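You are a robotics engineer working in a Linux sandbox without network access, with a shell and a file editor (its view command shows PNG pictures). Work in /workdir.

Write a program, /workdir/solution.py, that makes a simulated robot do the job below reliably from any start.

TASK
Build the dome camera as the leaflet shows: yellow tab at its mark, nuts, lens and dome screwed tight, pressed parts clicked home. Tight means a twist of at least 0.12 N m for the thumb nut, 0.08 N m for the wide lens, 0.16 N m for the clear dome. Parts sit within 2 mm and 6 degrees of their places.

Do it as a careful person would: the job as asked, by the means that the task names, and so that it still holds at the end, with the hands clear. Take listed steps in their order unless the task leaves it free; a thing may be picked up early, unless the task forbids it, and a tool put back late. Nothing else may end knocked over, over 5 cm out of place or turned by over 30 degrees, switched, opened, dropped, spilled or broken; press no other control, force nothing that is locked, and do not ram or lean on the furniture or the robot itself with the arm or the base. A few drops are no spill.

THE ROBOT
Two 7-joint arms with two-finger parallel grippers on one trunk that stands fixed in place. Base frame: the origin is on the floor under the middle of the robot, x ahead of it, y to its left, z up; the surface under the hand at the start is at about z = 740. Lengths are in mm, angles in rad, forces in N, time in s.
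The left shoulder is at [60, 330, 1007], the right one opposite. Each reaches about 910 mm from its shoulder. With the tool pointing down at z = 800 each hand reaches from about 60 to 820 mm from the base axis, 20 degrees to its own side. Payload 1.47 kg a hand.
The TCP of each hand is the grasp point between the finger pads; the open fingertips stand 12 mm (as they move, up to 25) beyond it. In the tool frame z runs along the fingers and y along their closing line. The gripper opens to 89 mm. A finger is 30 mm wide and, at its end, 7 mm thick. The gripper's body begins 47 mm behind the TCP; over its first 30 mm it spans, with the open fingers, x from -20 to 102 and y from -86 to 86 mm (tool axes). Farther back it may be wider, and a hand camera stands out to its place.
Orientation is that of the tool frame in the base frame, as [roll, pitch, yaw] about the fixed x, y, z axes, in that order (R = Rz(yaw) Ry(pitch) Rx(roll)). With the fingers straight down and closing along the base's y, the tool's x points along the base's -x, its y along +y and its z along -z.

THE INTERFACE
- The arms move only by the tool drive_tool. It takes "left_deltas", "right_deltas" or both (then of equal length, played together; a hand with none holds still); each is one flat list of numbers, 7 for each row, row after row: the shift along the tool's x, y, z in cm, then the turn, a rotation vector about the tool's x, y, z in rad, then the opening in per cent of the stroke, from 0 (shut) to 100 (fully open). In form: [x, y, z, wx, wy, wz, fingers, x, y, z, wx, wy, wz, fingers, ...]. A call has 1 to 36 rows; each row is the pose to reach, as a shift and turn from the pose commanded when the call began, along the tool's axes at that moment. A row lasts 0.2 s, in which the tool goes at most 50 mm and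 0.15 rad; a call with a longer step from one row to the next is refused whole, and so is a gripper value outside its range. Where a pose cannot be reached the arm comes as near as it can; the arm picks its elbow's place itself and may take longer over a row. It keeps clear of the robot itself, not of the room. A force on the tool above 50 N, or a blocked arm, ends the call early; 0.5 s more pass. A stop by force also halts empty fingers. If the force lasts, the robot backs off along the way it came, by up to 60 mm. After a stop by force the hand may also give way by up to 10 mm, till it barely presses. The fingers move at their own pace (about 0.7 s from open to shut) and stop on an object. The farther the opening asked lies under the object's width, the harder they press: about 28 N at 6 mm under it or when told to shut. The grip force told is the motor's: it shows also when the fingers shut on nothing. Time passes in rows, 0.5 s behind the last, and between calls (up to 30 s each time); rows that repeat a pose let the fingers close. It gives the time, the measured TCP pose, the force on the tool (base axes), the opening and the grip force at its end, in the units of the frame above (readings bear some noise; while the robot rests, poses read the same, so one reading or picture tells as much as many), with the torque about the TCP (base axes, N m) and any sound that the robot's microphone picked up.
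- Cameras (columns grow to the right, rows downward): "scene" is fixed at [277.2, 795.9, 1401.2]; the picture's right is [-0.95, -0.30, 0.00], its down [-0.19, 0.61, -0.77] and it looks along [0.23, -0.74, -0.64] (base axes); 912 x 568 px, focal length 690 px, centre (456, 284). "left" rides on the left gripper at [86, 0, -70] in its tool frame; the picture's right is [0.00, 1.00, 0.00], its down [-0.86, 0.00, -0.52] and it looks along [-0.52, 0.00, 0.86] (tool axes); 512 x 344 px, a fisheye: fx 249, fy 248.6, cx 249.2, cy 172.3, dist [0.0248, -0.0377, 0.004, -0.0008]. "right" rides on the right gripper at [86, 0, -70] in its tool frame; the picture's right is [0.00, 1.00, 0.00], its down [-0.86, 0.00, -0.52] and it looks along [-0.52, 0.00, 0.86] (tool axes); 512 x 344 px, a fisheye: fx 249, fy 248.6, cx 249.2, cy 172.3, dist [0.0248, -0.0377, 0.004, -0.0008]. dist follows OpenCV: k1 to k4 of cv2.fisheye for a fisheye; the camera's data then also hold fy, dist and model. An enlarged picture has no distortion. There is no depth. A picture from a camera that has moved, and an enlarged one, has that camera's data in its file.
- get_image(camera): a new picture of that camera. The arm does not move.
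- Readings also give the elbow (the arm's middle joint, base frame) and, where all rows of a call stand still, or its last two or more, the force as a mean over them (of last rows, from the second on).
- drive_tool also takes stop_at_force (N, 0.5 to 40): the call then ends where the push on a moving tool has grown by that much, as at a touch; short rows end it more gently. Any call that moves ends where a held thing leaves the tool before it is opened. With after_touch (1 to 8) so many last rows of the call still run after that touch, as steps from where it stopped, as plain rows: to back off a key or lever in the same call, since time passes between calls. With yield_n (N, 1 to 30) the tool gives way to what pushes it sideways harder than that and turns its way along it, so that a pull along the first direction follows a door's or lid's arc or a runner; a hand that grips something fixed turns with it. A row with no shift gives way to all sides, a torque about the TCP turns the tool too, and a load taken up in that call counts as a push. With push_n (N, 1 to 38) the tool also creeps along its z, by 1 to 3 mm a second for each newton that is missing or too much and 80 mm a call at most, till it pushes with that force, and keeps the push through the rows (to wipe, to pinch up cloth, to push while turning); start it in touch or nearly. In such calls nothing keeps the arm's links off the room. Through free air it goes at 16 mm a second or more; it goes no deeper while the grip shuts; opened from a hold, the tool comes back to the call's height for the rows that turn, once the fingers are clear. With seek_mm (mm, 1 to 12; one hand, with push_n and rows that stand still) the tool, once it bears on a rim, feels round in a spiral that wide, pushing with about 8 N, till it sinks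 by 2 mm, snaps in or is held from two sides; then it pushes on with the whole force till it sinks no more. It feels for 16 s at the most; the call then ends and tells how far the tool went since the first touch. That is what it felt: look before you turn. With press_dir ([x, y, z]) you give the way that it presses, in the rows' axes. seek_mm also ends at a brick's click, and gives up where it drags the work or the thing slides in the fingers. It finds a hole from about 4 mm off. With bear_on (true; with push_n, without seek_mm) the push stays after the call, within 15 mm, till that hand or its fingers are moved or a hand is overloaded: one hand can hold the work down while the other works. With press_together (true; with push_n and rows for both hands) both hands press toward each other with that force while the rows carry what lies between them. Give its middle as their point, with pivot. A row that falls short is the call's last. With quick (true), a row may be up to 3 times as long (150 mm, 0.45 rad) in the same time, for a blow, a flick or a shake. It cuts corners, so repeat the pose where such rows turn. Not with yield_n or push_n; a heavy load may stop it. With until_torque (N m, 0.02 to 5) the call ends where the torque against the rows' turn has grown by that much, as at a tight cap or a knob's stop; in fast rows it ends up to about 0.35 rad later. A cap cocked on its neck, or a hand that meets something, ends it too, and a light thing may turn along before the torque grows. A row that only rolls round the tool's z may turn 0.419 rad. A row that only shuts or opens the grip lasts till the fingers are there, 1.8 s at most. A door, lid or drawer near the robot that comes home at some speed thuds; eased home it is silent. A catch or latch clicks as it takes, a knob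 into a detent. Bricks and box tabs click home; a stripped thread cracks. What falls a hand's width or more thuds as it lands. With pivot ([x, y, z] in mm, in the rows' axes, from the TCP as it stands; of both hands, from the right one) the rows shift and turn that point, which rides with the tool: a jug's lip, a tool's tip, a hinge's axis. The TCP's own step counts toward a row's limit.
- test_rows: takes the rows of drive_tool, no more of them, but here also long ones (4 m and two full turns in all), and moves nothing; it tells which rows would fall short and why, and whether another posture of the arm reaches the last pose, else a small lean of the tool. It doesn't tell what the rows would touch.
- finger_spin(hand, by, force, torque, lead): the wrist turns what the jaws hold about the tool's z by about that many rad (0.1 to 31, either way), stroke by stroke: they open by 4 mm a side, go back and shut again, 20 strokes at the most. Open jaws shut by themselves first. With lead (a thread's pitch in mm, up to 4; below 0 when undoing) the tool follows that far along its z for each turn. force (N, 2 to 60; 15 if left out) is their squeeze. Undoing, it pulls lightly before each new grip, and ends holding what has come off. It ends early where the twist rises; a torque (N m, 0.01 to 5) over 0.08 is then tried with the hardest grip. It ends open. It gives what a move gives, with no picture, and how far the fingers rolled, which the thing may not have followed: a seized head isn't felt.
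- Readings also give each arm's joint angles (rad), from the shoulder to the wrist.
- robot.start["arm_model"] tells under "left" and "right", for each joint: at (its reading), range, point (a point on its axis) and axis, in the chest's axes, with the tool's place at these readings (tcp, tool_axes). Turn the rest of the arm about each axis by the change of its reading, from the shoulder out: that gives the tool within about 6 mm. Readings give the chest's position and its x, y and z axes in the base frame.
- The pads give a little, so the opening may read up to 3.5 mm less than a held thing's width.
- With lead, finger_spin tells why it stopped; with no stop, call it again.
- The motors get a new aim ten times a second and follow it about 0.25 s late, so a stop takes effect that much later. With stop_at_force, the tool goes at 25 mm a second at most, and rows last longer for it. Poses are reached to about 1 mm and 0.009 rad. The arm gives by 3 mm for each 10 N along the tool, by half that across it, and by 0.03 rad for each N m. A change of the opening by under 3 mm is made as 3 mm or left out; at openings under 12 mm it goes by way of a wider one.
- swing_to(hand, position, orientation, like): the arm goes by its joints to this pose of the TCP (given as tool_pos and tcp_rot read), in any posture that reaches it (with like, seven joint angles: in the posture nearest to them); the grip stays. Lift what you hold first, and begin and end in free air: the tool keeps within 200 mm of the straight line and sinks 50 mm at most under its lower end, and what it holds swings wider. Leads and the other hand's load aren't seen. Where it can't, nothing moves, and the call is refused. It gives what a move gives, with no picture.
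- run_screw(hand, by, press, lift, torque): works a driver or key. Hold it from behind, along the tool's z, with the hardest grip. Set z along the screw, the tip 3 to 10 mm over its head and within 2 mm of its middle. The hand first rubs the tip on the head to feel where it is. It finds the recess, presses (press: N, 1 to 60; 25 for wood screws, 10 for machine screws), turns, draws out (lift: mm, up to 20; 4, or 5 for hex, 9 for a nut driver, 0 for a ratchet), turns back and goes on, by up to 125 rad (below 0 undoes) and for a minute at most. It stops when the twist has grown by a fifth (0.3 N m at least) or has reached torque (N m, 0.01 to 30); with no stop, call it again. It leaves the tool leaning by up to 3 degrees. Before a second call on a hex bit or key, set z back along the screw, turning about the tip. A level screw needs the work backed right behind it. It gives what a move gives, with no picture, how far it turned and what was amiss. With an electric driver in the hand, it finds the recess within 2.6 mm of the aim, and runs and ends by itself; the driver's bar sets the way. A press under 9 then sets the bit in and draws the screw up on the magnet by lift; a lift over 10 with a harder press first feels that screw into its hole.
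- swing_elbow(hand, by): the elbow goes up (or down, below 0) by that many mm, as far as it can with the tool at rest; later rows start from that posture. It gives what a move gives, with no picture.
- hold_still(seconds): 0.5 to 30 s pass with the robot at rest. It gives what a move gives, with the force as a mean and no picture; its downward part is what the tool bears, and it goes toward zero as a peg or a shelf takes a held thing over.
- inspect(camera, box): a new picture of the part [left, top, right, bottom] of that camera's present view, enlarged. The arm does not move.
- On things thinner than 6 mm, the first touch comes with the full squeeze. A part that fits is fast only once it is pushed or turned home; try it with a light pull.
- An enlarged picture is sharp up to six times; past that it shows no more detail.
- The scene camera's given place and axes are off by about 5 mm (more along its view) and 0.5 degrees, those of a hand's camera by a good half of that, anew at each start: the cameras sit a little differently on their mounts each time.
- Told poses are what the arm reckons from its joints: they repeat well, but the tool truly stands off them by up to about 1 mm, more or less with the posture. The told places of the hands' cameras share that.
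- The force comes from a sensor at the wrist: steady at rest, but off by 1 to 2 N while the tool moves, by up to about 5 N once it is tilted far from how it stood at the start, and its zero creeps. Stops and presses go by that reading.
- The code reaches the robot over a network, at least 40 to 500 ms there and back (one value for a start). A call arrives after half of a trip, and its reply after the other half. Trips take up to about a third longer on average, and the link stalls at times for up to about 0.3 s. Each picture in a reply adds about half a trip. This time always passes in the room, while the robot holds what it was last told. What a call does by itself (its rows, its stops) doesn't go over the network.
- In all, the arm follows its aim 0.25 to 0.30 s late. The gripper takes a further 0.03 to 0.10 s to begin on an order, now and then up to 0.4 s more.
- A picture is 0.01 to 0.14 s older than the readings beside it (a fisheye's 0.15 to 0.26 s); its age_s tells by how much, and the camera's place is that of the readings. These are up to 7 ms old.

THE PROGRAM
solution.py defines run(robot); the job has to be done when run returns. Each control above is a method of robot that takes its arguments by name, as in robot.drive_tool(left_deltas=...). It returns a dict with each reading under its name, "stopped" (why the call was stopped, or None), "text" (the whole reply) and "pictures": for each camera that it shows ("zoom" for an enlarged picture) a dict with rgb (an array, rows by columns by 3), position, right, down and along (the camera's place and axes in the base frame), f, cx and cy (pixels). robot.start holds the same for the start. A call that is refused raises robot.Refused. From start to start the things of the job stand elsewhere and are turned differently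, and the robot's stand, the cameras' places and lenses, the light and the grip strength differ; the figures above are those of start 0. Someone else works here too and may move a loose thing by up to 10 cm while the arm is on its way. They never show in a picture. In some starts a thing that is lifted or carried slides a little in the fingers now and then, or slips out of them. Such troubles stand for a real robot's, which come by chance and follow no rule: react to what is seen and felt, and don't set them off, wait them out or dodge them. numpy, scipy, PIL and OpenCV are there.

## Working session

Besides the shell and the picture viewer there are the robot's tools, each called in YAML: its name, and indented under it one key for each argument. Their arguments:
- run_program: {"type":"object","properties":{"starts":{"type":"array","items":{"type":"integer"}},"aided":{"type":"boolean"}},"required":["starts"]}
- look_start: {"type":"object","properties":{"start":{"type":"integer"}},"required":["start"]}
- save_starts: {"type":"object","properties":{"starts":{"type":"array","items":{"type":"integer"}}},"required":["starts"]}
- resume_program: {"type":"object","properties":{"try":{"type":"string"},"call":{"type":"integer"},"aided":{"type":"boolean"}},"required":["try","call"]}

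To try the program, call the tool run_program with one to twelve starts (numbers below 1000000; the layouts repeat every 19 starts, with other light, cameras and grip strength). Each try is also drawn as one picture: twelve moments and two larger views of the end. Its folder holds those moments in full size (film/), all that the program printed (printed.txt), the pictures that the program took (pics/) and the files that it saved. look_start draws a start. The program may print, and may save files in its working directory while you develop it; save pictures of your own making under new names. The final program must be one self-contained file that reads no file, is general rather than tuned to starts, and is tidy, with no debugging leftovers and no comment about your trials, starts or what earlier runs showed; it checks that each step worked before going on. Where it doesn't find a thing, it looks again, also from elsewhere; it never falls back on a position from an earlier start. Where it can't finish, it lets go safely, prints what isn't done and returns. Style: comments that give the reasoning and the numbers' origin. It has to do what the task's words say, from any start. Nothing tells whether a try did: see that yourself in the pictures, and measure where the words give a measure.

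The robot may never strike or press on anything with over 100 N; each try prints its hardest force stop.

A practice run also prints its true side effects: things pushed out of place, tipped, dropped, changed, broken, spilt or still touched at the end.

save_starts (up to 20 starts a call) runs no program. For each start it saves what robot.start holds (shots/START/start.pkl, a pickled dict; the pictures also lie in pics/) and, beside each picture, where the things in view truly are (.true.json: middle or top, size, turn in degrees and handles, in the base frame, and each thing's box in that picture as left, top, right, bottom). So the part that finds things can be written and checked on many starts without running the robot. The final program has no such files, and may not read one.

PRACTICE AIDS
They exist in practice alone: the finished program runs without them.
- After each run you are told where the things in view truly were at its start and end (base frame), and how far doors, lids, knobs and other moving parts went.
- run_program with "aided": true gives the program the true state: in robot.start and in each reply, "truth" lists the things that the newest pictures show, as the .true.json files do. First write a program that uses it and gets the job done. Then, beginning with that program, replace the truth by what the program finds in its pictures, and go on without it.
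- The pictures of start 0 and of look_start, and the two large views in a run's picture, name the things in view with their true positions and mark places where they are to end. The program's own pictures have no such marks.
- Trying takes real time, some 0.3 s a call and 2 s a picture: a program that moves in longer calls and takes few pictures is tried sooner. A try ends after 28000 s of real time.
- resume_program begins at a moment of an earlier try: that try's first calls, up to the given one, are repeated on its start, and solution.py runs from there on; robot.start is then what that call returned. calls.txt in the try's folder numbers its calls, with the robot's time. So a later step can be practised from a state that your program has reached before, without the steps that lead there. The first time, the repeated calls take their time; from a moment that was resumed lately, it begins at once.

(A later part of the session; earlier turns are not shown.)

```bash
cd /workdir && cat src/a_head.py src/b_geom.py src/c_shapes.py
```

```text
"""Builds the dome camera in the twelve steps of its leaflet."""
import contextlib
import copy
import math
import re
from collections import namedtuple

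import cv2
import numpy as np
from scipy.optimize import least_squares
from scipy.spatial.transform import Rotation

# ----------------------------------------------------------------------------------------------
# Frames and pictures
# ----------------------------------------------------------------------------------------------
UP = np.array([0.0, 0.0, 1.0])


def unit(v):
    return v / np.maximum(np.linalg.norm(v, axis=-1, keepdims=True), 1e-12)


def wrap(angle):
    return (angle + math.pi) % math.tau - math.pi


def heading(v):
    return math.atan2(v[1], v[0])


def level(angle):
    return np.array([math.cos(angle), math.sin(angle), 0.0])


def apart(a, b):
    """Distance seen from above."""
    return math.hypot(a[0] - b[0], a[1] - b[1])


def turn(rotvec):
    return cv2.Rodrigues(np.asarray(rotvec, float))[0]


def turn_of(matrix):
    return Rotation.from_matrix(matrix).as_rotvec()


class Pose:
    """A place and a set of axes; `a * b` is b given in a's frame."""

    def __init__(self, at=(0, 0, 0), axes=None):
        self.at = np.array(at, float)
        self.axes = np.eye(3) if axes is None else axes

    @classmethod
    def upright(cls, at, yaw=0.0):
        return cls(at, turn(yaw * UP))

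    def __mul__(self, other):
        return Pose(self.outer(other.at), self.axes @ other.axes)

    def inverse(self):
        return Pose(-self.at @ self.axes, self.axes.T)

    def outer(self, points):
        return np.asarray(points, float) @ self.axes.T + self.at

    def inner(self, points):
        return (np.asarray(points, float) - self.at) @ self.axes

    def shifted(self, by):
        return Pose(self.at + by, self.axes)

    def at_height(self, z):
        return Pose((*self.at[:2], z), self.axes)

    def swung(self, point, angle):
        """This pose turned about the upright line through a point."""
        spin = turn(angle * UP)
        return Pose(point + spin @ (self.at - point), spin @ self.axes)

    @property
    def yaw(self):
        return heading(self.axes[:, 0])

    @property
    def lean(self):
        return math.acos(min(1.0, abs(self.axes[2, 2])))


class View:
    """An enlarged (undistorted) picture with the pose of its camera."""

    def __init__(self, picture, camera, blinds=()):
        self.rgb = picture["rgb"]
        self.f = picture["f"]
        self.centre = np.array([picture["cx"], picture["cy"]])
        self.camera = camera
        self.blinds = list(blinds)
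        self._smooth = {}

    @property
    def eye(self):
        return self.camera.at

    def project(self, points):
        q = self.camera.inner(points)
        return self.centre + self.f * q[..., :2] / np.maximum(q[..., 2:], 1.0)

    def on_level(self, pixels, z):
        q = (np.asarray(pixels, float) - self.centre) / self.f
        ray = np.concatenate([q, np.ones_like(q[..., :1])], -1) @ self.camera.axes.T
        return self.eye + ray * (z - self.eye[2]) / ray[..., 2:]

    def px_per_mm(self, point):
        return self.f / self.camera.inner(point)[2]

    def holds(self, pixels, margin=3):
        limit = np.array(self.rgb.shape[1::-1]) - 1 - margin
        return ((pixels >= margin) & (pixels <= limit)).all(-1)

    def colours(self, pixels, blur=1.0):
        """The smoothed picture at an array of pixel places (rows x columns x 2)."""
        if blur not in self._smooth:
            self._smooth[blur] = cv2.GaussianBlur(self.rgb.astype(np.float32), (0, 0), blur)
        return cv2.remap(self._smooth[blur], pixels.astype(np.float32), None, cv2.INTER_LINEAR,
                         borderMode=cv2.BORDER_REPLICATE)

    def behind(self, blinds):
        """The same picture, with more things known to stand in the way."""
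        view = copy.copy(self)
        view.blinds, view._smooth = [*self.blinds, *blinds], {}
        return view

    def sees(self, points, blinds=()):
        clear = self.holds(self.project(points))
        for blind in [*self.blinds, *blinds]:
            clear &= ~blind.hides(self.eye, points)
        return clear


def _span(start, step, low, high):
    """The stretch of t over which start + t * step lies between low and high."""
    step = np.where(np.abs(step) < 1e-9, 1e-9, step)
    a, b = (low - start) / step, (high - start) / step
    return np.minimum(a, b), np.maximum(a, b)


def _outside(excess):
    return np.linalg.norm(np.maximum(excess, 0), axis=-1) + np.minimum(excess.max(-1), 0)


class Box(namedtuple("Box", "pose low high")):
    def hides(self, eye, points):
        start = self.pose.inner(eye)
        enter, leave = _span(start, self.pose.inner(points) - start, np.array(self.low), np.array(self.high))
        return np.maximum(enter.max(-1), 0) < np.minimum(leave.min(-1), 0.995)

    def distance(self, points):
        """How far points are from the box; below zero inside it."""
        q = self.pose.inner(points)
        return _outside(np.maximum(self.low - q, q - self.high))


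class Drum(namedtuple("Drum", "pose radius low high")):
    def hides(self, eye, points):
        start = self.pose.inner(eye)
        step = self.pose.inner(points) - start
        enter, leave = _span(start[2], step[..., 2], self.low, self.high)
        a = np.maximum((step[..., :2] ** 2).sum(-1), 1e-9)
        b = step[..., :2] @ start[:2]
        root = np.sqrt(np.maximum(b * b - a * (start[:2] @ start[:2] - self.radius ** 2), 0))
        enter, leave = np.maximum(enter, (-b - root) / a), np.minimum(leave, (-b + root) / a)
        return np.maximum(enter, 0) < np.minimum(leave, 0.995)

    def distance(self, points):
        q = self.pose.inner(points)
        return _outside(np.stack([np.hypot(q[..., 0], q[..., 1]) - self.radius,
                                  np.maximum(self.low - q[..., 2], q[..., 2] - self.high)], -1))


# ----------------------------------------------------------------------------------------------
# Fitting the outline of a known shape to a picture
# ----------------------------------------------------------------------------------------------
# Each kind of edge gives points on it, its direction there and the side that counts as outside,
# all in the shape's own frame. `sign` is +1 where that side is the brighter one, -1 where it is
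# the darker one and 0 where this depends on what lies behind.
class Rim(namedtuple("Rim", "radius z arc sign at", defaults=((-180, 180), 0, (0, 0)))):
    """A level circle; its arc counts in degrees from the side that faces the camera."""

    def points(self, eye):
        first, last = np.radians(self.arc)
        count = int(np.clip(8 * (last - first) * self.radius ** 0.3, 8, 70))
        angle = heading(eye[:2] - self.at) + first + (last - first) * (np.arange(count) + 0.5) / count
        out = np.stack([np.cos(angle), np.sin(angle), 0 * angle], 1)
        return out * self.radius + (*self.at, self.z), np.cross(UP, out), out


class Flanks(namedtuple("Flanks", "radius low high sign at", defaults=(0, (0, 0)))):
    """The two straight edges that an upright cylinder shows."""

    def points(self, eye):
        to_eye = eye[:2] - self.at
        half = math.acos(min(1.0, self.radius / np.linalg.norm(to_eye)))
        count = 10 if half > 1.0 else 0
        out = np.repeat([level(heading(to_eye) + half), level(heading(to_eye) - half)], count, 0)
        z = np.tile(np.linspace(self.low, self.high, count), 2)
        return out * self.radius + (*self.at, 0) + np.outer(z, UP), np.tile(UP, (2 * count, 1)), out


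class Line(namedtuple("Line", "start end out sign", defaults=(0,))):
    def points(self, eye):
        along = np.subtract(self.end, self.start)
        count = 12
        return (np.linspace(self.start, self.end, count), np.tile(unit(along), (count, 1)),
                np.tile(np.array(self.out, float), (count, 1)))


def polygon(corners, z, sign=0, trim=0.15):
    """The sides of a level polygon, without their rounded ends."""
    corners = np.array([(x, y, z) for x, y in corners], float)
    lines = []
    for a, b in zip(corners, np.roll(corners, -1, 0)):
        out = unit(np.cross(b - a, UP))
        out *= np.sign(out @ (a - corners.mean(0)))
        lines.append(Line(a + trim * (b - a), b - trim * (b - a), out, sign))
    return lines


Shape = namedtuple("Shape", "edges bulk", defaults=((),))  # bulk: (x, y, radius, low, high) drums
Marks = namedtuple("Marks", "points pixels normals signs groups")
Fit = namedtuple("Fit", "pose support count")


def bulk_of(shape, pose, margin=0.0):
    return [Drum(pose * Pose((x, y, 0)), radius + margin, low - margin, high + margin)
            for x, y, radius, low, high in shape.bulk]


def outline(view, shape, pose):
    """The points of a shape's edges that this picture can show."""
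    eye = pose.inner(view.eye)
    pieces = [edge.points(eye) for edge in shape.edges]
    points, along, out = (np.concatenate(p) for p in zip(*pieces))
    groups = np.repeat(np.arange(len(pieces)), [len(p[0]) for p in pieces])
    keep = view.sees(pose.outer(points), bulk_of(shape, pose, -0.4))
    points, along, out, groups = points[keep], along[keep], out[keep], groups[keep]
    pixels = view.project(pose.outer(points))
    normals = unit(view.project(pose.outer(points + 0.1 * along)) - pixels)[:, ::-1] * (1, -1)
    normals *= np.sign(((view.project(pose.outer(points + 0.1 * out)) - pixels) * normals).sum(1))[:, None]
    return Marks(points, pixels, normals, np.array([e.sign for e in shape.edges])[groups], groups)


def contrast(step, signs):
    """How strong a colour step is, given which way its brightness has to go."""
    size = np.linalg.norm(step, axis=-1)
    return np.where(signs * step.sum(-1) < 0, 0.0, size)


def edge_score(view, marks, shifts, blur):
    """How well the outline lies on edges for each of some shifts in the picture (0 to 1)."""
    if not len(marks.points):
        return np.zeros(len(shifts))
    places = marks.pixels[:, None] + shifts[None]
    across = blur * marks.normals[:, None]
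    step = view.colours(places + across, blur) - view.colours(places - across, blur)
    aside = across[..., ::-1] * (1, -1)
    slant = np.linalg.norm(view.colours(places + aside, blur) - view.colours(places - aside, blur), axis=-1)
    size = np.maximum(contrast(step, marks.signs[:, None]) - slant, 0)
    return (size / (size + 10)).mean(0)


def slide_onto(view, shape, pose, reach):
    """Shifts a shape, at its height and by up to `reach` mm, to where its outline fits best."""
    for _ in range(2):
        marks = outline(view, shape, pose)
        if len(marks.points) < 12:
            return pose
        middle = pose.outer(marks.points.mean(0))
        span = reach * view.px_per_mm(middle)
        pace = max(1.0, round(span / 10) / 2)
        grid = np.arange(-math.ceil(span / pace), math.ceil(span / pace) + 1) * pace
        shifts = np.stack(np.meshgrid(grid, grid), -1).reshape(-1, 2)
        shifts = shifts[np.linalg.norm(shifts, axis=1) <= span + pace]
        best = shifts[np.argmax(edge_score(view, marks, shifts, max(1.0, 0.6 * pace)))]
        pose = pose.shifted(view.on_level(view.project(middle) + best, middle[2]) - middle)
        reach = max(0.8, 0.25 * reach)
    return pose


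def best_of(view, shape, poses):
    """Of some poses, that at which a shape's outline fits best, to about half a millimetre."""
    blur = max(1.0, round(0.6 * view.px_per_mm(poses[0].at)) / 2)
    return max(poses, key=lambda p: edge_score(view, outline(view, shape, p), np.zeros((1, 2)), blur)[0])


def turn_onto(view, shape, pose, reach):
    """Turns an upright shape, by up to `reach` rad, to where its outline fits best."""
    return best_of(view, shape, [pose.swung(pose.at, angle) for angle in np.arange(-reach, reach + 0.01, 0.02)])


def trace(view, marks, window):
    """For each point, how far off (px, along its normal) the edge lies, and how strong it is."""
    offsets = np.arange(-math.ceil(2 * window) - 2, math.ceil(2 * window) + 3) / 2
    colours = view.colours(marks.pixels[:, None] + offsets[None, :, None] * marks.normals[:, None])
    size = contrast(colours[:, 2:] - colours[:, :-2], marks.signs[:, None])
    a, b, c = size[:, :-2], size[:, 1:-1], size[:, 2:]
    offsets = offsets[2:-2]
    # Of several edges in the window, a near one wins over a somewhat stronger far one.
    merit = np.where((b >= a) & (b >= c), b, 0) * np.exp(-0.7 * (offsets / window) ** 2)
    row, best = np.arange(len(b)), merit.argmax(1)
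    a, b, c = a[row, best], b[row, best], c[row, best]
    fine = 0.25 * (a - c) / np.minimum(a - 2 * b + c, -1e-6)
    return offsets[best] + np.clip(fine, -0.25, 0.25), np.where(merit[row, best] > 0, b, 0)


def settle(sights, pose, slack, windows=(1.0, 0.6, 0.4, 0.4), prior=None):
    """Least-squares fit of one pose to the edges near the outlines of some (view, shape) pairs.

    `slack` says how far the pose may plausibly lie from `prior` (by default the pose given): mm
    along and rad about the frame's axes. The support is the share of the outline found on an edge.
    """
    prior = prior or pose
    slack = np.array(slack, float)

    def moved(x):
        return Pose(prior.at + x[:3] * slack[:3], turn(x[3:] * slack[3:]) @ prior.axes)

    def misses(x):
        pose = moved(x)
        return np.concatenate([((view.project(pose.outer(marks.points)) - found) * marks.normals).sum(1) / scale
                               for view, marks, found, scale in traced])

    x = np.r_[pose.at - prior.at, turn_of(pose.axes @ prior.axes.T)] / slack
    for window in windows:
        traced, size, pixel = [], [], []
        for view, shape in sights:
            marks = outline(view, shape, moved(x))
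            if len(marks.points):
                scale = view.px_per_mm(moved(x).outer(marks.points.mean(0)))
                offset, strength = trace(view, marks, max(window * scale, 1.5))
                traced.append((view, marks, marks.pixels + offset[:, None] * marks.normals, scale))
                size += list(strength)
                pixel += [1 / scale] * len(strength)
        if len(size) < 12:
            return Fit(moved(x), 0.0, 0)
        size, pixel = np.array(size), np.array(pixel)
        # Neighbouring points share their errors, so each counts as good to 0.25 mm only.
        weight = np.where(size > 1.5, size / (size + 4), 0) / 0.25
        spread = np.maximum(0.25 * window, 0.5 * pixel)
        for _ in range(4):
            miss = misses(x)
            slope = np.stack([misses(x + 1e-3 * e) - miss for e in np.eye(6)], 1) / 1e-3
            trust = weight ** 2 / (1 + (miss / spread) ** 2)
            x = x - np.linalg.solve(slope.T @ (slope * trust[:, None]) + np.eye(6), slope.T @ (trust * miss) + x)
    on_edge = (size > 1.5) & (np.abs(misses(x)) < np.maximum(0.2, pixel))
    return Fit(moved(x), float(on_edge.mean()), len(on_edge))
# ----------------------------------------------------------------------------------------------
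# The kit. Sizes in mm, measured in enlarged pictures of the parts; z counts from a part's foot.
# ----------------------------------------------------------------------------------------------
class Paint(namedtuple("Paint", "tint spread")):
    """A colour as the logarithms of red over green, of blue over green and of the brightness."""

    def likeness(self, tints):
        return 1 / (1 + (((tints - np.float32(self.tint)) / np.float32(self.spread)) ** 2).sum(-1) ** 2)


# Read from pictures of the bench. The table's and the trays' paints take in their shadows too.
RED = Paint((0.59, -0.06, 4.92), (0.22, 0.2, 1.2))
BLUE = Paint((-0.28, 0.2, 4.68), (0.14, 0.13, 0.9))
WHITE = Paint((-0.02, 0.02, 5.35), (0.16, 0.16, 0.55))
CREAM = Paint((0.02, -0.08, 5.35), (0.16, 0.12, 0.35))
GREY = Paint((0.0, 0.04, 4.7), (0.22, 0.14, 0.45))
SLATE = Paint((-0.01, 0.03, 4.3), (0.2, 0.14, 0.35))
BLACK = Paint((0.05, 0.03, 3.85), (0.4, 0.18, 0.6))
CLEAR = Paint((0.08, 0.02, 4.95), (0.25, 0.13, 0.4))
GOLD = Paint((0.21, -0.8, 4.9), (0.2, 0.42, 0.7))
ORANGE = Paint((0.57, -0.5, 4.85), (0.25, 0.25, 0.6))
GREEN = Paint((-0.26, -0.16, 4.5), (0.24, 0.2, 0.8))
ROYAL = Paint((-0.32, 0.48, 4.8), (0.25, 0.2, 0.6))
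GROUND = (RED, BLUE)


def rectangle(x, y, half_x, half_y):
    return [(x - half_x, y - half_y), (x + half_x, y - half_y), (x + half_x, y + half_y), (x - half_x, y + half_y)]


def arc(radius, degrees):
    return [radius * level(angle)[:2] for angle in np.radians(degrees)]


def circle(x, y, z, radius, count=16):
    return np.array([(x, y, z) + radius * level(a) for a in np.arange(count) * math.tau / count])


def patch(x, y, z, half_x, half_y):
    return np.array([(x + half_x * u, y + half_y * v, z) for u in (-1, -0.5, 0, 0.5, 1) for v in (-1, 0, 1)])


class Kind:
    """A kind of part in one of its postures, with what tells it from the others.

    body: (radius, top) or (radius, top, x, y) drums that take in the whole part.
    zones: (inner radius, outer radius, z, paints) of rings on its upper side.
    marks: (points, paint) of patches that show which way it is turned.
    part: the same part in the posture in which it is built in, if this is another one.
    """

    def __init__(self, name, shape, body, zones, marks=(), count=1, part=None):
        self.name, self.shape, self.zones, self.marks, self.count = name, shape, zones, marks, count
        self.body = [(*drum, 0, 0)[:4] for drum in body]
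        self.radius = max(radius + math.hypot(x, y) for radius, _, x, y in self.body)
        self.height = max(drum[1] for drum in self.body)
        self.part = part or self

    def drums(self, pose, margin=0.0):
        return [Drum(pose * Pose((x, y, 0)), radius + margin, -margin, top + margin) for radius, top, x, y in self.body]


NEAR, FAR = (-80, 80), (110, 250)
STUDS = [(0.0, 37.5), (-29.55, -23.1), (29.55, -23.1)]
STUD_TOP = 24.5
WHITE_SOCKET, ORANGE_SOCKET, SLOT = (-31.2, 16.9), (31.2, 16.9), (0, -35.5)
# The board's glare can pass for its white socket, so the black slot and the yellow mark count too.
BOARD_MARKS = [(circle(*ORANGE_SOCKET, 7, 8.4), ORANGE), (circle(*WHITE_SOCKET, 7, 7.4), WHITE),
               (patch(*SLOT, 7, 12, 5.4)[np.arange(15) % 3 != 1], BLACK),
               (np.array([(x, y, 29.6) for x, y in arc(14.5, (190, 195, 200, 205, 210))]), GOLD)]

BASE = Kind(
    "base",
    Shape([Rim(55.46, 3.3, NEAR, -1), Rim(51.8, 9.85, (130, 230), -1), Rim(50.22, 9.7, (125, 235), 1),
           *polygon([(0, -46.3), (-6.1, -35.8), (6.1, -35.8)], 3.5),
           *[Rim(1.57, STUD_TOP, at=s) for s in STUDS], *[Flanks(2.4, 16, 23, at=s) for s in STUDS]]),
    [(56, 4), (52, 10), *[(2.4, STUD_TOP, *s) for s in STUDS]],
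    [(0, 30, 3.5, [WHITE]), (30, 55, 3.5, [WHITE, GREY])], [(circle(0, -39.3, 3.5, 2), ORANGE)])
SLEEVE = Kind(
    "spacer sleeve", Shape([Rim(6.41, 10.35), Rim(2.84, 9.7, FAR, 1), Rim(6.58, -0.1, (-60, 60))]),
    [(6.5, 10.5)], [(3.8, 5.4, 10.4, [CREAM]), (0, 1.6, 9, [GREY, SLATE, BLACK, *GROUND])], count=3)
BOARD = Kind(
    "board",
    Shape([Rim(47.37, 1.72), *[Rim(3.07, 1.93, at=s) for s in STUDS], Rim(15.85, 29.57, FAR), Rim(13.17, 25.8, FAR, -1),
           Rim(8.35, 6.97, FAR, -1, WHITE_SOCKET), Rim(9.17, 6.95, FAR, 0, ORANGE_SOCKET)], [(0, 0, 16.5, 1.6, 25)]),
    [(47.5, 2), (16, 29.6), (8.4, 7, *WHITE_SOCKET), (9.2, 7, *ORANGE_SOCKET), *[(6, 7, x, SLOT[1]) for x in (-8, 0, 8)]],
    [(24, 45, 1.7, [GREEN]), (0, 11, 26, [WHITE])], BOARD_MARKS)
NUT = Kind(
    "thumb nut", Shape([Rim(2.9, 11.2, sign=1), Rim(7.5, 10.85, FAR), Rim(7.8, 3.0, (-60, 60))]),
    [(7.6, 11.5)], [(4, 6.8, 11.5, [GOLD])], count=3)
# The card has a label on each face. It is built in on its edge and comes lying flat, with that edge to +y.
CARD = Kind(
    "radio card",
    Shape([*polygon(rectangle(0, 0, 10.85, 2.8), 13.1),
           *[Line((-6, y, z), (6, y, z), (0, 0, out), -1) for y in (-3.3, 3.3) for z, out in ((5.3, -1), (11.2, 1))],
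           *[Line((-8, 3 * s, -0.4), (8, 3 * s, -0.4), (0, s, 0)) for s in (-1, 1)]],
          [(x, 0, 3.1, 0, 12.9) for x in (-7.5, -3.75, 0, 3.75, 7.5)]),
    [(4.5, 14, x, 0) for x in (-7.5, 0, 7.5)], [(0, 2.5, 13.8, [ROYAL])],
    [(patch(0, 0, 13.8, 9, 1.2), ROYAL), (patch(0, 0, 0, 6, 1.5)[:, [0, 2, 1]] + (0, -3.3, 9), WHITE)])
FLAT_CARD = Kind(
    "radio card",
    Shape([*polygon(rectangle(0, -2.04, 7.87, 2.91), 6.6, -1), *polygon(rectangle(0, -0.1, 10.85, 6.78), 6.1),
           *polygon(rectangle(0, 0, 10.85, 6.97), 0.3)], [(-4, 0, 6.6, 0, 6), (4, 0, 6.6, 0, 6)]),
    [(8.5, 6.6, x, 0) for x in (-4.4, 4.4)], [(0, 8, 6.5, [WHITE, ROYAL])],
    [(patch(0, -2, 6.6, 6, 1.5), WHITE), (patch(0, 4, 6.3, 8, 1.2), ROYAL)], part=CARD)
CAPSULE = Kind(
    "drying capsule",
    Shape([Rim(6.82, 12.6, FAR), Rim(6.83, 12.45, NEAR, -1), Rim(7.2, 0.25, (-60, 60)), Flanks(6.9, 3, 11)]),
    [(7, 13)], [(0, 6, 12.6, [ORANGE])])
MICROPHONE = Kind(
    "microphone", Shape([Rim(4.53, 13.43, sign=1), Rim(5.39, 13.26, FAR), Rim(5.94, 0.26, (-60, 60))]),
    [(5.9, 13.5)], [(0, 2.2, 13.4, [SLATE]), (2.2, 3.4, 13.4, [SLATE]), (4.6, 5.6, 13.4, [WHITE, GREY])])
MODULE = Kind(
    "night module",
    Shape([Rim(12.55, 0, (-50, 50)), Rim(12.47, 7.96, NEAR, 1), Rim(5.36, 19.93, at=(0, 5)),
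           Rim(5.9, 19.9, FAR, at=(0, 5)), Rim(6.8, 19, (125, 235), 1, (0, -3.7)),
           *[Line((6.95 * s, -3, 18.8), (6.95 * s, 3, 18.8), (s, 0, 0)) for s in (-1, 1)],
           *polygon([*arc(12, (186.3, 200, 213.6)), *arc(13.75, (213.6, 200, 186.3))], 8.63)],
          [(0, -3, 7, 9, 18.5), (0, 3, 7, 9, 18.5)]),
    [(12.5, 8), (7, 19, 0, -3), (7, 20, 0, 3.5)], [(0, 10, 9, [BLACK, SLATE])],
    [(np.array([(x, y, 8.6) for x, y in arc(12.9, (190, 195, 200, 205, 210))]), GOLD)])
IR_RING = Kind(
    "infrared ring",
    Shape([Rim(22.36, 1.38, (-110, 110)), Rim(16.53, 0.95, NEAR, 1), Rim(16.94, 7.92, NEAR), Rim(11.4, 14.77, NEAR),
           Rim(12.72, 13.73, FAR)], [(0, 0, 13, 0, 13)]),
    [(22.4, 3), (17, 8), (13, 15)], [(12, 15.5, 9, [BLACK, SLATE]), (18, 21.8, 1.5, [GREY, WHITE])])
LENS = Kind(
    "wide lens",
    Shape([Rim(14.8, 11.1, FAR, 1), Rim(14.98, -0.2, (-60, 60), 1), Rim(11.39, 12.45), Flanks(14.92, 1, 10, 1)]),
    [(15, 13)], [(0, 11, 11, [BLACK]), (11, 14, 11, [BLACK])])
SEAL = Kind(
    "light seal", Shape([Rim(18.31, 9.34), Rim(15.46, 9.17), Rim(18.4, -0.25, NEAR, 1)]),
    [(18.4, 10)], [(15.8, 18, 9.4, [GREY, SLATE]), (0, 10, 5, GROUND)])
HOUSING = Kind(
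    "housing", Shape([Rim(55.54, 0, (-35, 35)), Rim(55.52, 25.48, (-120, 120)), Rim(25.13, 39.97, (-60, 60), 1)]),
    [(55.5, 26), (42, 30), (27.2, 41)], [(31, 53, 28, [WHITE]), (0, 15, 41, [BLACK, *GROUND])])
LINER = Kind(
    "dome liner", Shape([Rim(19.49, 22.36), Rim(26.22, 0.5, (-50, 50), 1), Rim(20.96, 23.0, (140, 220), 1)]),
    [(26.5, 14), (23, 24)], [(21, 24.5, 18, [BLACK, SLATE]), (0, 8, 12, [BLACK, *GROUND])])
DOME = Kind(
    "clear dome", Shape([Rim(29.59, 0, NEAR), Rim(27.38, 9.08), Rim(29.34, 9.0, FAR)]),
    [(29.6, 9), (27.5, 32), (20, 46)], [(27.6, 29.2, 8, [CLEAR]), (10, 22, 9, GROUND)])
PARTS = [SLEEVE, BOARD, NUT, CARD, CAPSULE, MICROPHONE, MODULE, IR_RING, LENS, SEAL, HOUSING, LINER, DOME]
POSTURES = [*PARTS, FLAT_CARD]

# The work as it looks with the board on (15 mm up) and with the housing on (4 mm up).
DECK = Kind(
    "base with its board",
    Shape([Rim(55.46, 3.3, (-60, 60), -1), Rim(47.37, 16.72), Rim(15.85, 44.57, FAR),
           Rim(8.35, 21.97, FAR, -1, WHITE_SOCKET), Rim(9.17, 21.95, FAR, 0, ORANGE_SOCKET),
           *polygon(rectangle(*SLOT, 13.35, 5.95), 22), *polygon(rectangle(*SLOT, 11.95, 4.7), 22, 1)],
          [(0, 0, 16.5, 16.6, 40)]),
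    [(56, 4), (52, 10), (47.5, 17), (16, 44.6)], [(26, 45, 16.7, [GREEN]), (50, 55, 6, [WHITE, GREY])],
    [(points + 15 * UP, paint) for points, paint in BOARD_MARKS[:3]])
SHELL = Kind(
    "base with its housing",
    Shape([Rim(55.54, 4, (-35, 35)), Rim(55.52, 29.48, (-120, 120)), Rim(25.13, 43.97, (-60, 60), 1)]),
    [(55.5, 30), (42, 34), (27.2, 45)], [(31, 53, 32, [WHITE])])
```

```bash
cd /workdir && cat src/d_hand.py
```

```text
# ----------------------------------------------------------------------------------------------
# A hand with its camera
# ----------------------------------------------------------------------------------------------
STROKE = 88.7
DOWN = np.diag([-1.0, 1.0, -1.0])
MOUNT = Pose((86, 0, -70), turn((-0.4256, -0.4256, 1.528)))


class Trouble(Exception):
    """A step did not go as it has to."""


class ChangeOfPlan(Trouble):
    """A step has to begin anew, but where all things stand is still known."""


def tip_depth(gap):
    """How far the fingertips stand beyond the TCP: they swing on links 55 mm long."""
    return math.sqrt(55 ** 2 - (gap / 2 - 9) ** 2) - 29.6


def finger_edges(gap, all_of_them=True):
    """The fingers' outline in the tool frame, as the hand's own camera sees it against the table."""
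    edges, tip = [], tip_depth(gap)
    for side in (-1, 1):
        def edge(a, b, out):
            ends = [(x, side * (gap / 2 + y), tip + z) for x, y, z in (a, b)]
            edges.append(Line(*ends, (0, side * out[0], out[1]), 1))

        edge((-9.5, 0, 0.06), (10.5, 0, 0.06), (-1, 0))
        edge((-14.82, 0, -6), (-14.82, 0, -31), (-1, 0))
        edge((15.55, 6.99, -4), (15.55, 6.99, -12), (1, 0))
        if all_of_them:
            edge((15.59, 3, -1.06), (15.59, 6, -1.06), (0, 1))
        if all_of_them and gap < 70:
            edge((7.45, 10.5, -9.99), (7.45, 13, -9.99), (0, 1))
            edge((7.45, 13.98, -16), (7.45, 13.98, -25), (1, 0))
    return Shape(edges)


def finger_boxes(tool, gap, margin=0.0):
    """The room that the fingers take: a plate with the pad and, from 10 mm up, a rib behind it."""
    boxes, tip = [], tip_depth(gap)
    for side in (-1, 1):
        for half, thick, end in ((15.5, 7, tip), (8, 14, tip - 10)):
            low, high = sorted((side * (gap / 2 - margin), side * (gap / 2 + thick + margin)))
            boxes.append(Box(tool, (-half - margin, low, -47), (half + margin, high, end + margin)))
    return boxes


def hand_points(gap):
    """Points on the fingers, and on the gripper's body, its camera and the wrist (tool frame)."""
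    tip, half = tip_depth(gap), max(60, 42 + gap / 2)
    fingers = [(x, side * (gap / 2 + y), tip - z) for side in (-1, 1)
               for xs, ys, zs in ((np.linspace(-15.5, 15.5, 7), (0, 7), (0, 7, 16, 30)), ((-8, 0, 8), (14,), (10, 20, 32)))
               for x in xs for y in ys for z in zs]
    body = [*[(x, y, z) for x in (-22, 22) for y in np.linspace(-half, half, 7) for z in (-47, -77)],
            *[(-58, y, z) for y in (-18, 18) for z in (-85, -122)],
            *[(x, y, z) for x in (45, 75, 105) for y in (-25, 25) for z in (-47, -100)],
            *np.concatenate([circle(0, 0, z, 48, 8) for z in (-120, -200, -280)])]
    return np.array(fingers), np.array(body)


def tool_axes(yaw, tilt=0.0):
    """Fingers down. At yaw 0 the camera is on the robot's side; a tilt swings the tips away from it."""
    return turn(yaw * UP) @ turn((0, -tilt, 0)) @ DOWN


def yaw_of(tool):
    return wrap(heading(tool.axes[:, 1]) - math.pi / 2)


class Link:
    """Passes calls on to the robot, keeps the newest readings and counts the clicks that it hears."""

    def __init__(self, robot):
        self.robot, self.reading, self.clicks = robot, robot.start, 0

    def call(self, name, **arguments):
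        try:
            reply = getattr(self.robot, name)(**arguments)
        except self.robot.Refused as refusal:
            raise Trouble(f"a move was refused: {refusal}") from refusal
        self.clicks += bool(re.search(r"^heard:.*(snap|click)", reply["text"], re.MULTILINE))
        if "left_tool_pos" in reply:
            self.reading = reply
        return reply


class Arm:
    """An arm's joints, by the robot's own model. The trunk stands upright, so the chest's axes are the base's."""

    def __init__(self, model, chest):
        self.zero, self.limits = np.array(model["at"]), np.array(model["range"]).T
        self.points, self.axes = np.add(model["point"], chest), unit(np.array(model["axis"]))
        self.home = Pose(np.add(model["tcp"], chest), Rotation.from_matrix(np.transpose(model["tool_axes"])).as_matrix())

    def tool(self, joints):
        pose = Pose()
        for point, axis, change in zip(self.points, self.axes, joints - self.zero):
            spin = turn(change * axis)
            pose = pose * Pose(point - spin @ point, spin)
        return pose * self.home

    def posture(self, tool, wrist):
        """The joint angles for a pose with the elbow up: upper arm and forearm (joints 3 and 5) rolled the least."""
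        def misses(joints):
            miss = tool.inverse() * self.tool(joints)
            return np.r_[miss.at, 300 * turn_of(miss.axes), 2 * joints[2], 0.5 * joints[4]]

        guess = [self.axes[0, 2] * heading(tool.at - self.points[0]), 0.2, 0, 1.3, 0, 1.1, wrist]
        return np.clip(least_squares(misses, guess).x, *self.limits)


class Hand:
    def __init__(self, link, side):
        self.link, self.side = link, side
        self.outward = 1 if side == "left" else -1
        self.arm = Arm(link.reading["arm_model"][side], link.reading["chest position"])
        self.shoulder = self.arm.points[0]
        self.optics = {key: link.reading["pictures"][side][key] for key in ("f", "fy", "cx", "cy", "dist")}
        self.mount = MOUNT
        self.opening = STROKE
        self.load = None

    def read(self, name):
        return np.array(self.link.reading[f"{self.side}_{name}"], float)

    @property
    def pose(self):
        return Pose(self.read("tool_pos"), Rotation.from_euler("xyz", self.read("tcp_rot")).as_matrix())

    @property
    def gap(self):
        return float(self.read("finger_gap"))

    def holds(self, width):
        """The pads give, so the opening reads up to 3.5 mm less than a held thing's width."""
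        return max(1.2, width - 4.5) < self.gap < width + 2

    def twist(self, point):
        """The torque (N m) on the tool about the upright line through a point."""
        return self.read("torque")[2] + np.cross((self.pose.at - point) / 1000, self.read("ft_force"))[2]

    def azimuth(self, point):
        return heading(np.asarray(point) - self.shoulder)

    @property
    def wrist(self):
        """The last joint's angle; it ends at +-3.05 rad, where the camera passes under the forearm."""
        return float(self.read("joint angles")[6])

    def wrist_at(self, tool):
        """About how the last joint stands at a pose, if the elbow is at its highest."""
        return wrap(self.outward * (yaw_of(tool) - self.azimuth(tool.at)) + math.pi)

    @property
    def slouch(self):
        """How far the last joint is turned to make up for an elbow that has wandered to one side."""
        return wrap(self.wrist - self.wrist_at(self.pose))

    def straighten(self):
        """Rows let the elbow wander till a joint meets its end. This swings it back, if the hand is empty."""
        pose, joints = self.pose, self.read("joint angles")
        posture = self.arm.posture(pose, self.wrist - self.slouch)
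        if self.load or np.abs(posture - joints).max() < 0.45:
            return
        # The tool strays from its place meanwhile, farthest halfway; if that is far, it is first lifted by as much.
        stray = np.linalg.norm(self.arm.tool((joints + posture) / 2).at - pose.at)
        if stray > 6:
            self.go(pose.shifted(stray * UP))
        with contextlib.suppress(Trouble):
            self.link.call("swing_to", hand=self.side, position=self.read("tool_pos").tolist(),
                           orientation=self.read("tcp_rot").tolist(), like=posture.tolist())
        if stray > 6:
            self.go(pose)

    def effort(self, tool):
        """How ill a pose suits this arm: 0 at ease, about 100 at the end of its reach or of its wrist's turn."""
        out, along = level(self.azimuth(tool.at)), tool.axes[:, 2]
        # By the arm's model the wrist's middle lies 247 mm behind the TCP and 76 mm aside, and it stays
        # between 134 and 649 mm from the shoulder.
        wrist = tool.at - 247 * along - 76 * unit(out - (out @ along) * along) - self.shoulder
        # A lean is easiest outward, but at about 30 degrees it lines the hand up with the forearm, where it locks.
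        askew = along[:2] - max(0.0, along @ out) * out[:2]
        excess = ((np.linalg.norm(wrist) - 600) / 5, (175 - wrist @ out) / 6, (abs(self.wrist_at(tool)) - 2.5) / 0.07,
                  np.linalg.norm(askew) / 0.15, (along @ out - 0.45) / 0.04, (-self.outward * tool.at[1] - 120) / 10)
        return float((np.maximum(excess, 0) ** 2).sum())

    def hanging(self, x, y, z):
        """A pose with the fingers down and the camera on the robot's side, as far as the wrist allows."""
        return Pose((x, y, z), tool_axes(self.outward * max(0.0, self.outward * self.azimuth((x, y, z)) + 0.15)))

    def drive(self, poses, **options):
        """Plays rows through these poses; tells why the call ended early, if it did."""
        back, rows = self.pose.inverse(), []
        for pose in poses:
            step = back * pose
            rows += [*(step.at / 10), *turn_of(step.axes), 100 * min(1.0, self.opening / STROKE)]
        return self.link.call("drive_tool", **{f"{self.side}_deltas": [float(v) for v in rows]}, **options)["stopped"]

    def line(self, target, pace=45.0, start=None):
        """Poses along the straight way to a target, within a row's limits."""
        start = start or self.pose
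        twist = turn_of(target.axes @ start.axes.T)
        count = max(1, math.ceil(max(np.linalg.norm(target.at - start.at) / pace, np.linalg.norm(twist) / 0.14)))
        return [Pose(start.at + (target.at - start.at) * s, turn(twist * s) @ start.axes)
                for s in np.arange(1, count + 1) / count]

    def go(self, target, pace=45.0, **options):
        return self.drive([*self.line(target, pace), target], **options)

    def is_at(self, target, within=2.5):
        miss = self.pose.inverse() * target
        return np.linalg.norm(miss.at) < within and np.linalg.norm(turn_of(miss.axes)) < 0.03

    def settle_at(self, target, within=0.3):
        """Comes closer to a pose than one move does. The joints stick, so each try starts 2 mm above it."""
        for _ in range(3):
            if apart(self.pose.at, target.at) > within:
                self.drive([target.shifted(2 * UP), target, target])

    def lower(self, target, pace, enough=1.5, back=UP):
        """Goes down (against `back`) to a pose unless it meets something; tells how far short it stays."""
        # The force reads up to 2 N off in motion, so a stop that comes early is tried once more.
        for force in (4, 6):
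            way = np.linalg.norm(target.at - self.pose.at)
            self.go(target, max(pace, way / 34), stop_at_force=force)
            short = (self.pose.at - target.at) @ back
            if short < enough:
                break
        return short

    def push(self, force):
        """The shift that presses straight down with a force: the arm gives 0.5 mm for each N, partly outward."""
        return -0.5 * force * (UP + 0.3 * level(self.azimuth(self.pose.at)))

    def press(self, home, silent):
        """Presses down, harder step by step, and eases off; tells if the part under the fingertips went home.

        A part is home when it clicks, and a silent one when it bears 12 N with the tool at the height of `home`.
        The task's push fits take up to 45 N, and the robot stops at 50 N.
        """
        clicks, zero, pushed = self.link.clicks, self.read("ft_force"), np.zeros(3)
        self.lower(home.shifted(-3 * UP), 1.2, 7)
        for _ in range(18):
            force = self.read("ft_force") - zero
            done = self.link.clicks > clicks or (silent and force[2] > 12 and self.pose.at[2] < home.at[2] + 1.8)
            if done or force[2] > 46:
                break
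            # Giving way to the side keeps the light work from sliding off under the push.
            step = self.push(0.9 * min(7.0, 47.5 - force[2])) + 0.2 * force * (1, 1, 0)
            stopped = self.drive([self.pose.shifted(share * step) for share in (0.5, 1, 1)])
            pushed = np.zeros(3) if stopped else pushed + step
        self.drive([self.pose.shifted(-share * pushed) for share in (0.5, 1, 1)])
        return done

    def travel(self, target, height, pace=45.0):
        """Up to a height, across (turning the way that the wrist allows) and down; tells if it got there."""
        tries = 0
        for _ in range(8):
            start = self.pose
            way = apart(start.at, target.at)
            # The elbow finds a new place on a long way, so the wrist first keeps well off its ends.
            room = 3.0 - min(0.8, way / 300)
            wanted = self.wrist_at(target) + self.slouch
            swing = wrap(self.azimuth(target.at) - self.azimuth(start.at))
            whole = swing + self.outward * (wanted - self.wrist)
            spin = swing + self.outward * (np.clip(wanted, -room, room) - self.wrist)
            # A row's turn counts from the call's start, so a call goes only as far as half a turn takes it.
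            share = 2.9 / max(2.9, abs(spin))
            last = share == 1 and abs(spin - whole) < 1e-6
            if not last and way < 3 and abs(spin) < 0.02:
                break
            lean = turn_of(start.axes.T @ turn(-whole * UP) @ target.axes)
            first, second = (np.array([*p.at[:2], max(height, p.at[2])]) for p in (start, target))
            rows = max(np.linalg.norm(second - first) / pace, (abs(spin) + np.linalg.norm(lean)) / 0.14, 1)
            across = [Pose(first + s * (second - first), turn(s * spin * UP) @ start.axes @ turn(s * lean))
                      for s in np.linspace(0, share, math.ceil(share * rows) + 1)]
            poses = [*self.line(across[0], 0.6 * pace), *across[1:], across[-1]]
            if last:
                poses += [*self.line(target, 0.6 * pace, across[-1]), target]
            stopped = self.drive(poses[:36])
            if stopped:
                raise Trouble(f"the {self.side} hand was stopped on its way: {stopped}")
            tries += last and len(poses) <= 36
            if self.is_at(target) or tries == 2:
                break
        return self.is_at(target)

    def set_gap(self, opening):
        self.opening = opening
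        self.drive([self.pose])

    def pixel(self, points):
        """Where points lie in the camera's whole (fisheye) picture."""
        q = (self.pose * self.mount).inner(points)
        off = np.arctan2(np.linalg.norm(q[..., :2], axis=-1, keepdims=True), q[..., 2:])
        off = off * np.polyval([*self.optics["dist"][::-1], 1], off ** 2)
        return unit(q[..., :2]) * off * (self.optics["f"], self.optics["fy"]) + (self.optics["cx"], self.optics["cy"])

    def picture(self, box):
        return self.link.call("inspect", camera=self.side, box=[int(v) for v in box])["pictures"]["zoom"]

    def view(self, box):
        picture = self.picture(box)
        # The picture tells the hand's axes to one more digit than the readings do.
        axes = np.column_stack([picture[key] for key in ("right", "down", "along")]) @ MOUNT.axes.T
        tool = Pose(self.pose.at, Rotation.from_matrix(axes).as_matrix())
        view = View(picture, tool * self.mount, finger_boxes(tool, self.gap, 1.0))
        view.tool = tool
        return view

    def look(self, point, radius):
        """An enlarged picture of what lies within `radius` of a point."""
        middle = self.pixel(point)
        half = np.clip(self.optics["f"] * math.atan2(radius, np.linalg.norm((self.pose * self.mount).at - point)), 42, 171)
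        middle = np.clip(middle, half, np.array([512, 344]) - half)
        return self.view([*(middle - half), *(middle + half)])

    def calibrate(self):
        """Finds how the camera truly sits (some mm off its told place) from the hand's own fingers."""
        views = []
        for gap, half in ((STROKE, 135), (60, 100), (30, 65)):
            self.opening = gap
            self.drive([self.pose] * 5)
            box = (249 - half, min(230 - half, 344 - 2 * half), 249 + half, min(230 + half, 344))
            views.append((View(self.picture(box), MOUNT), self.gap))
        mount, support = mount_from_fingers(views)
        if support > 0.55:
            self.mount = mount


def mount_from_fingers(views):
    slack = (4, 4, 4, 0.004, 0.004, 0.004)
    fit = settle([(view, finger_edges(gap, False)) for view, gap in views], Pose(), slack, (5, 4, 2.5, 1.5))
    fit = settle([(view, finger_edges(gap)) for view, gap in views], fit.pose, slack, (1.2, 0.8, 0.5), Pose())
    return fit.pose.inverse() * MOUNT, fit.support
```

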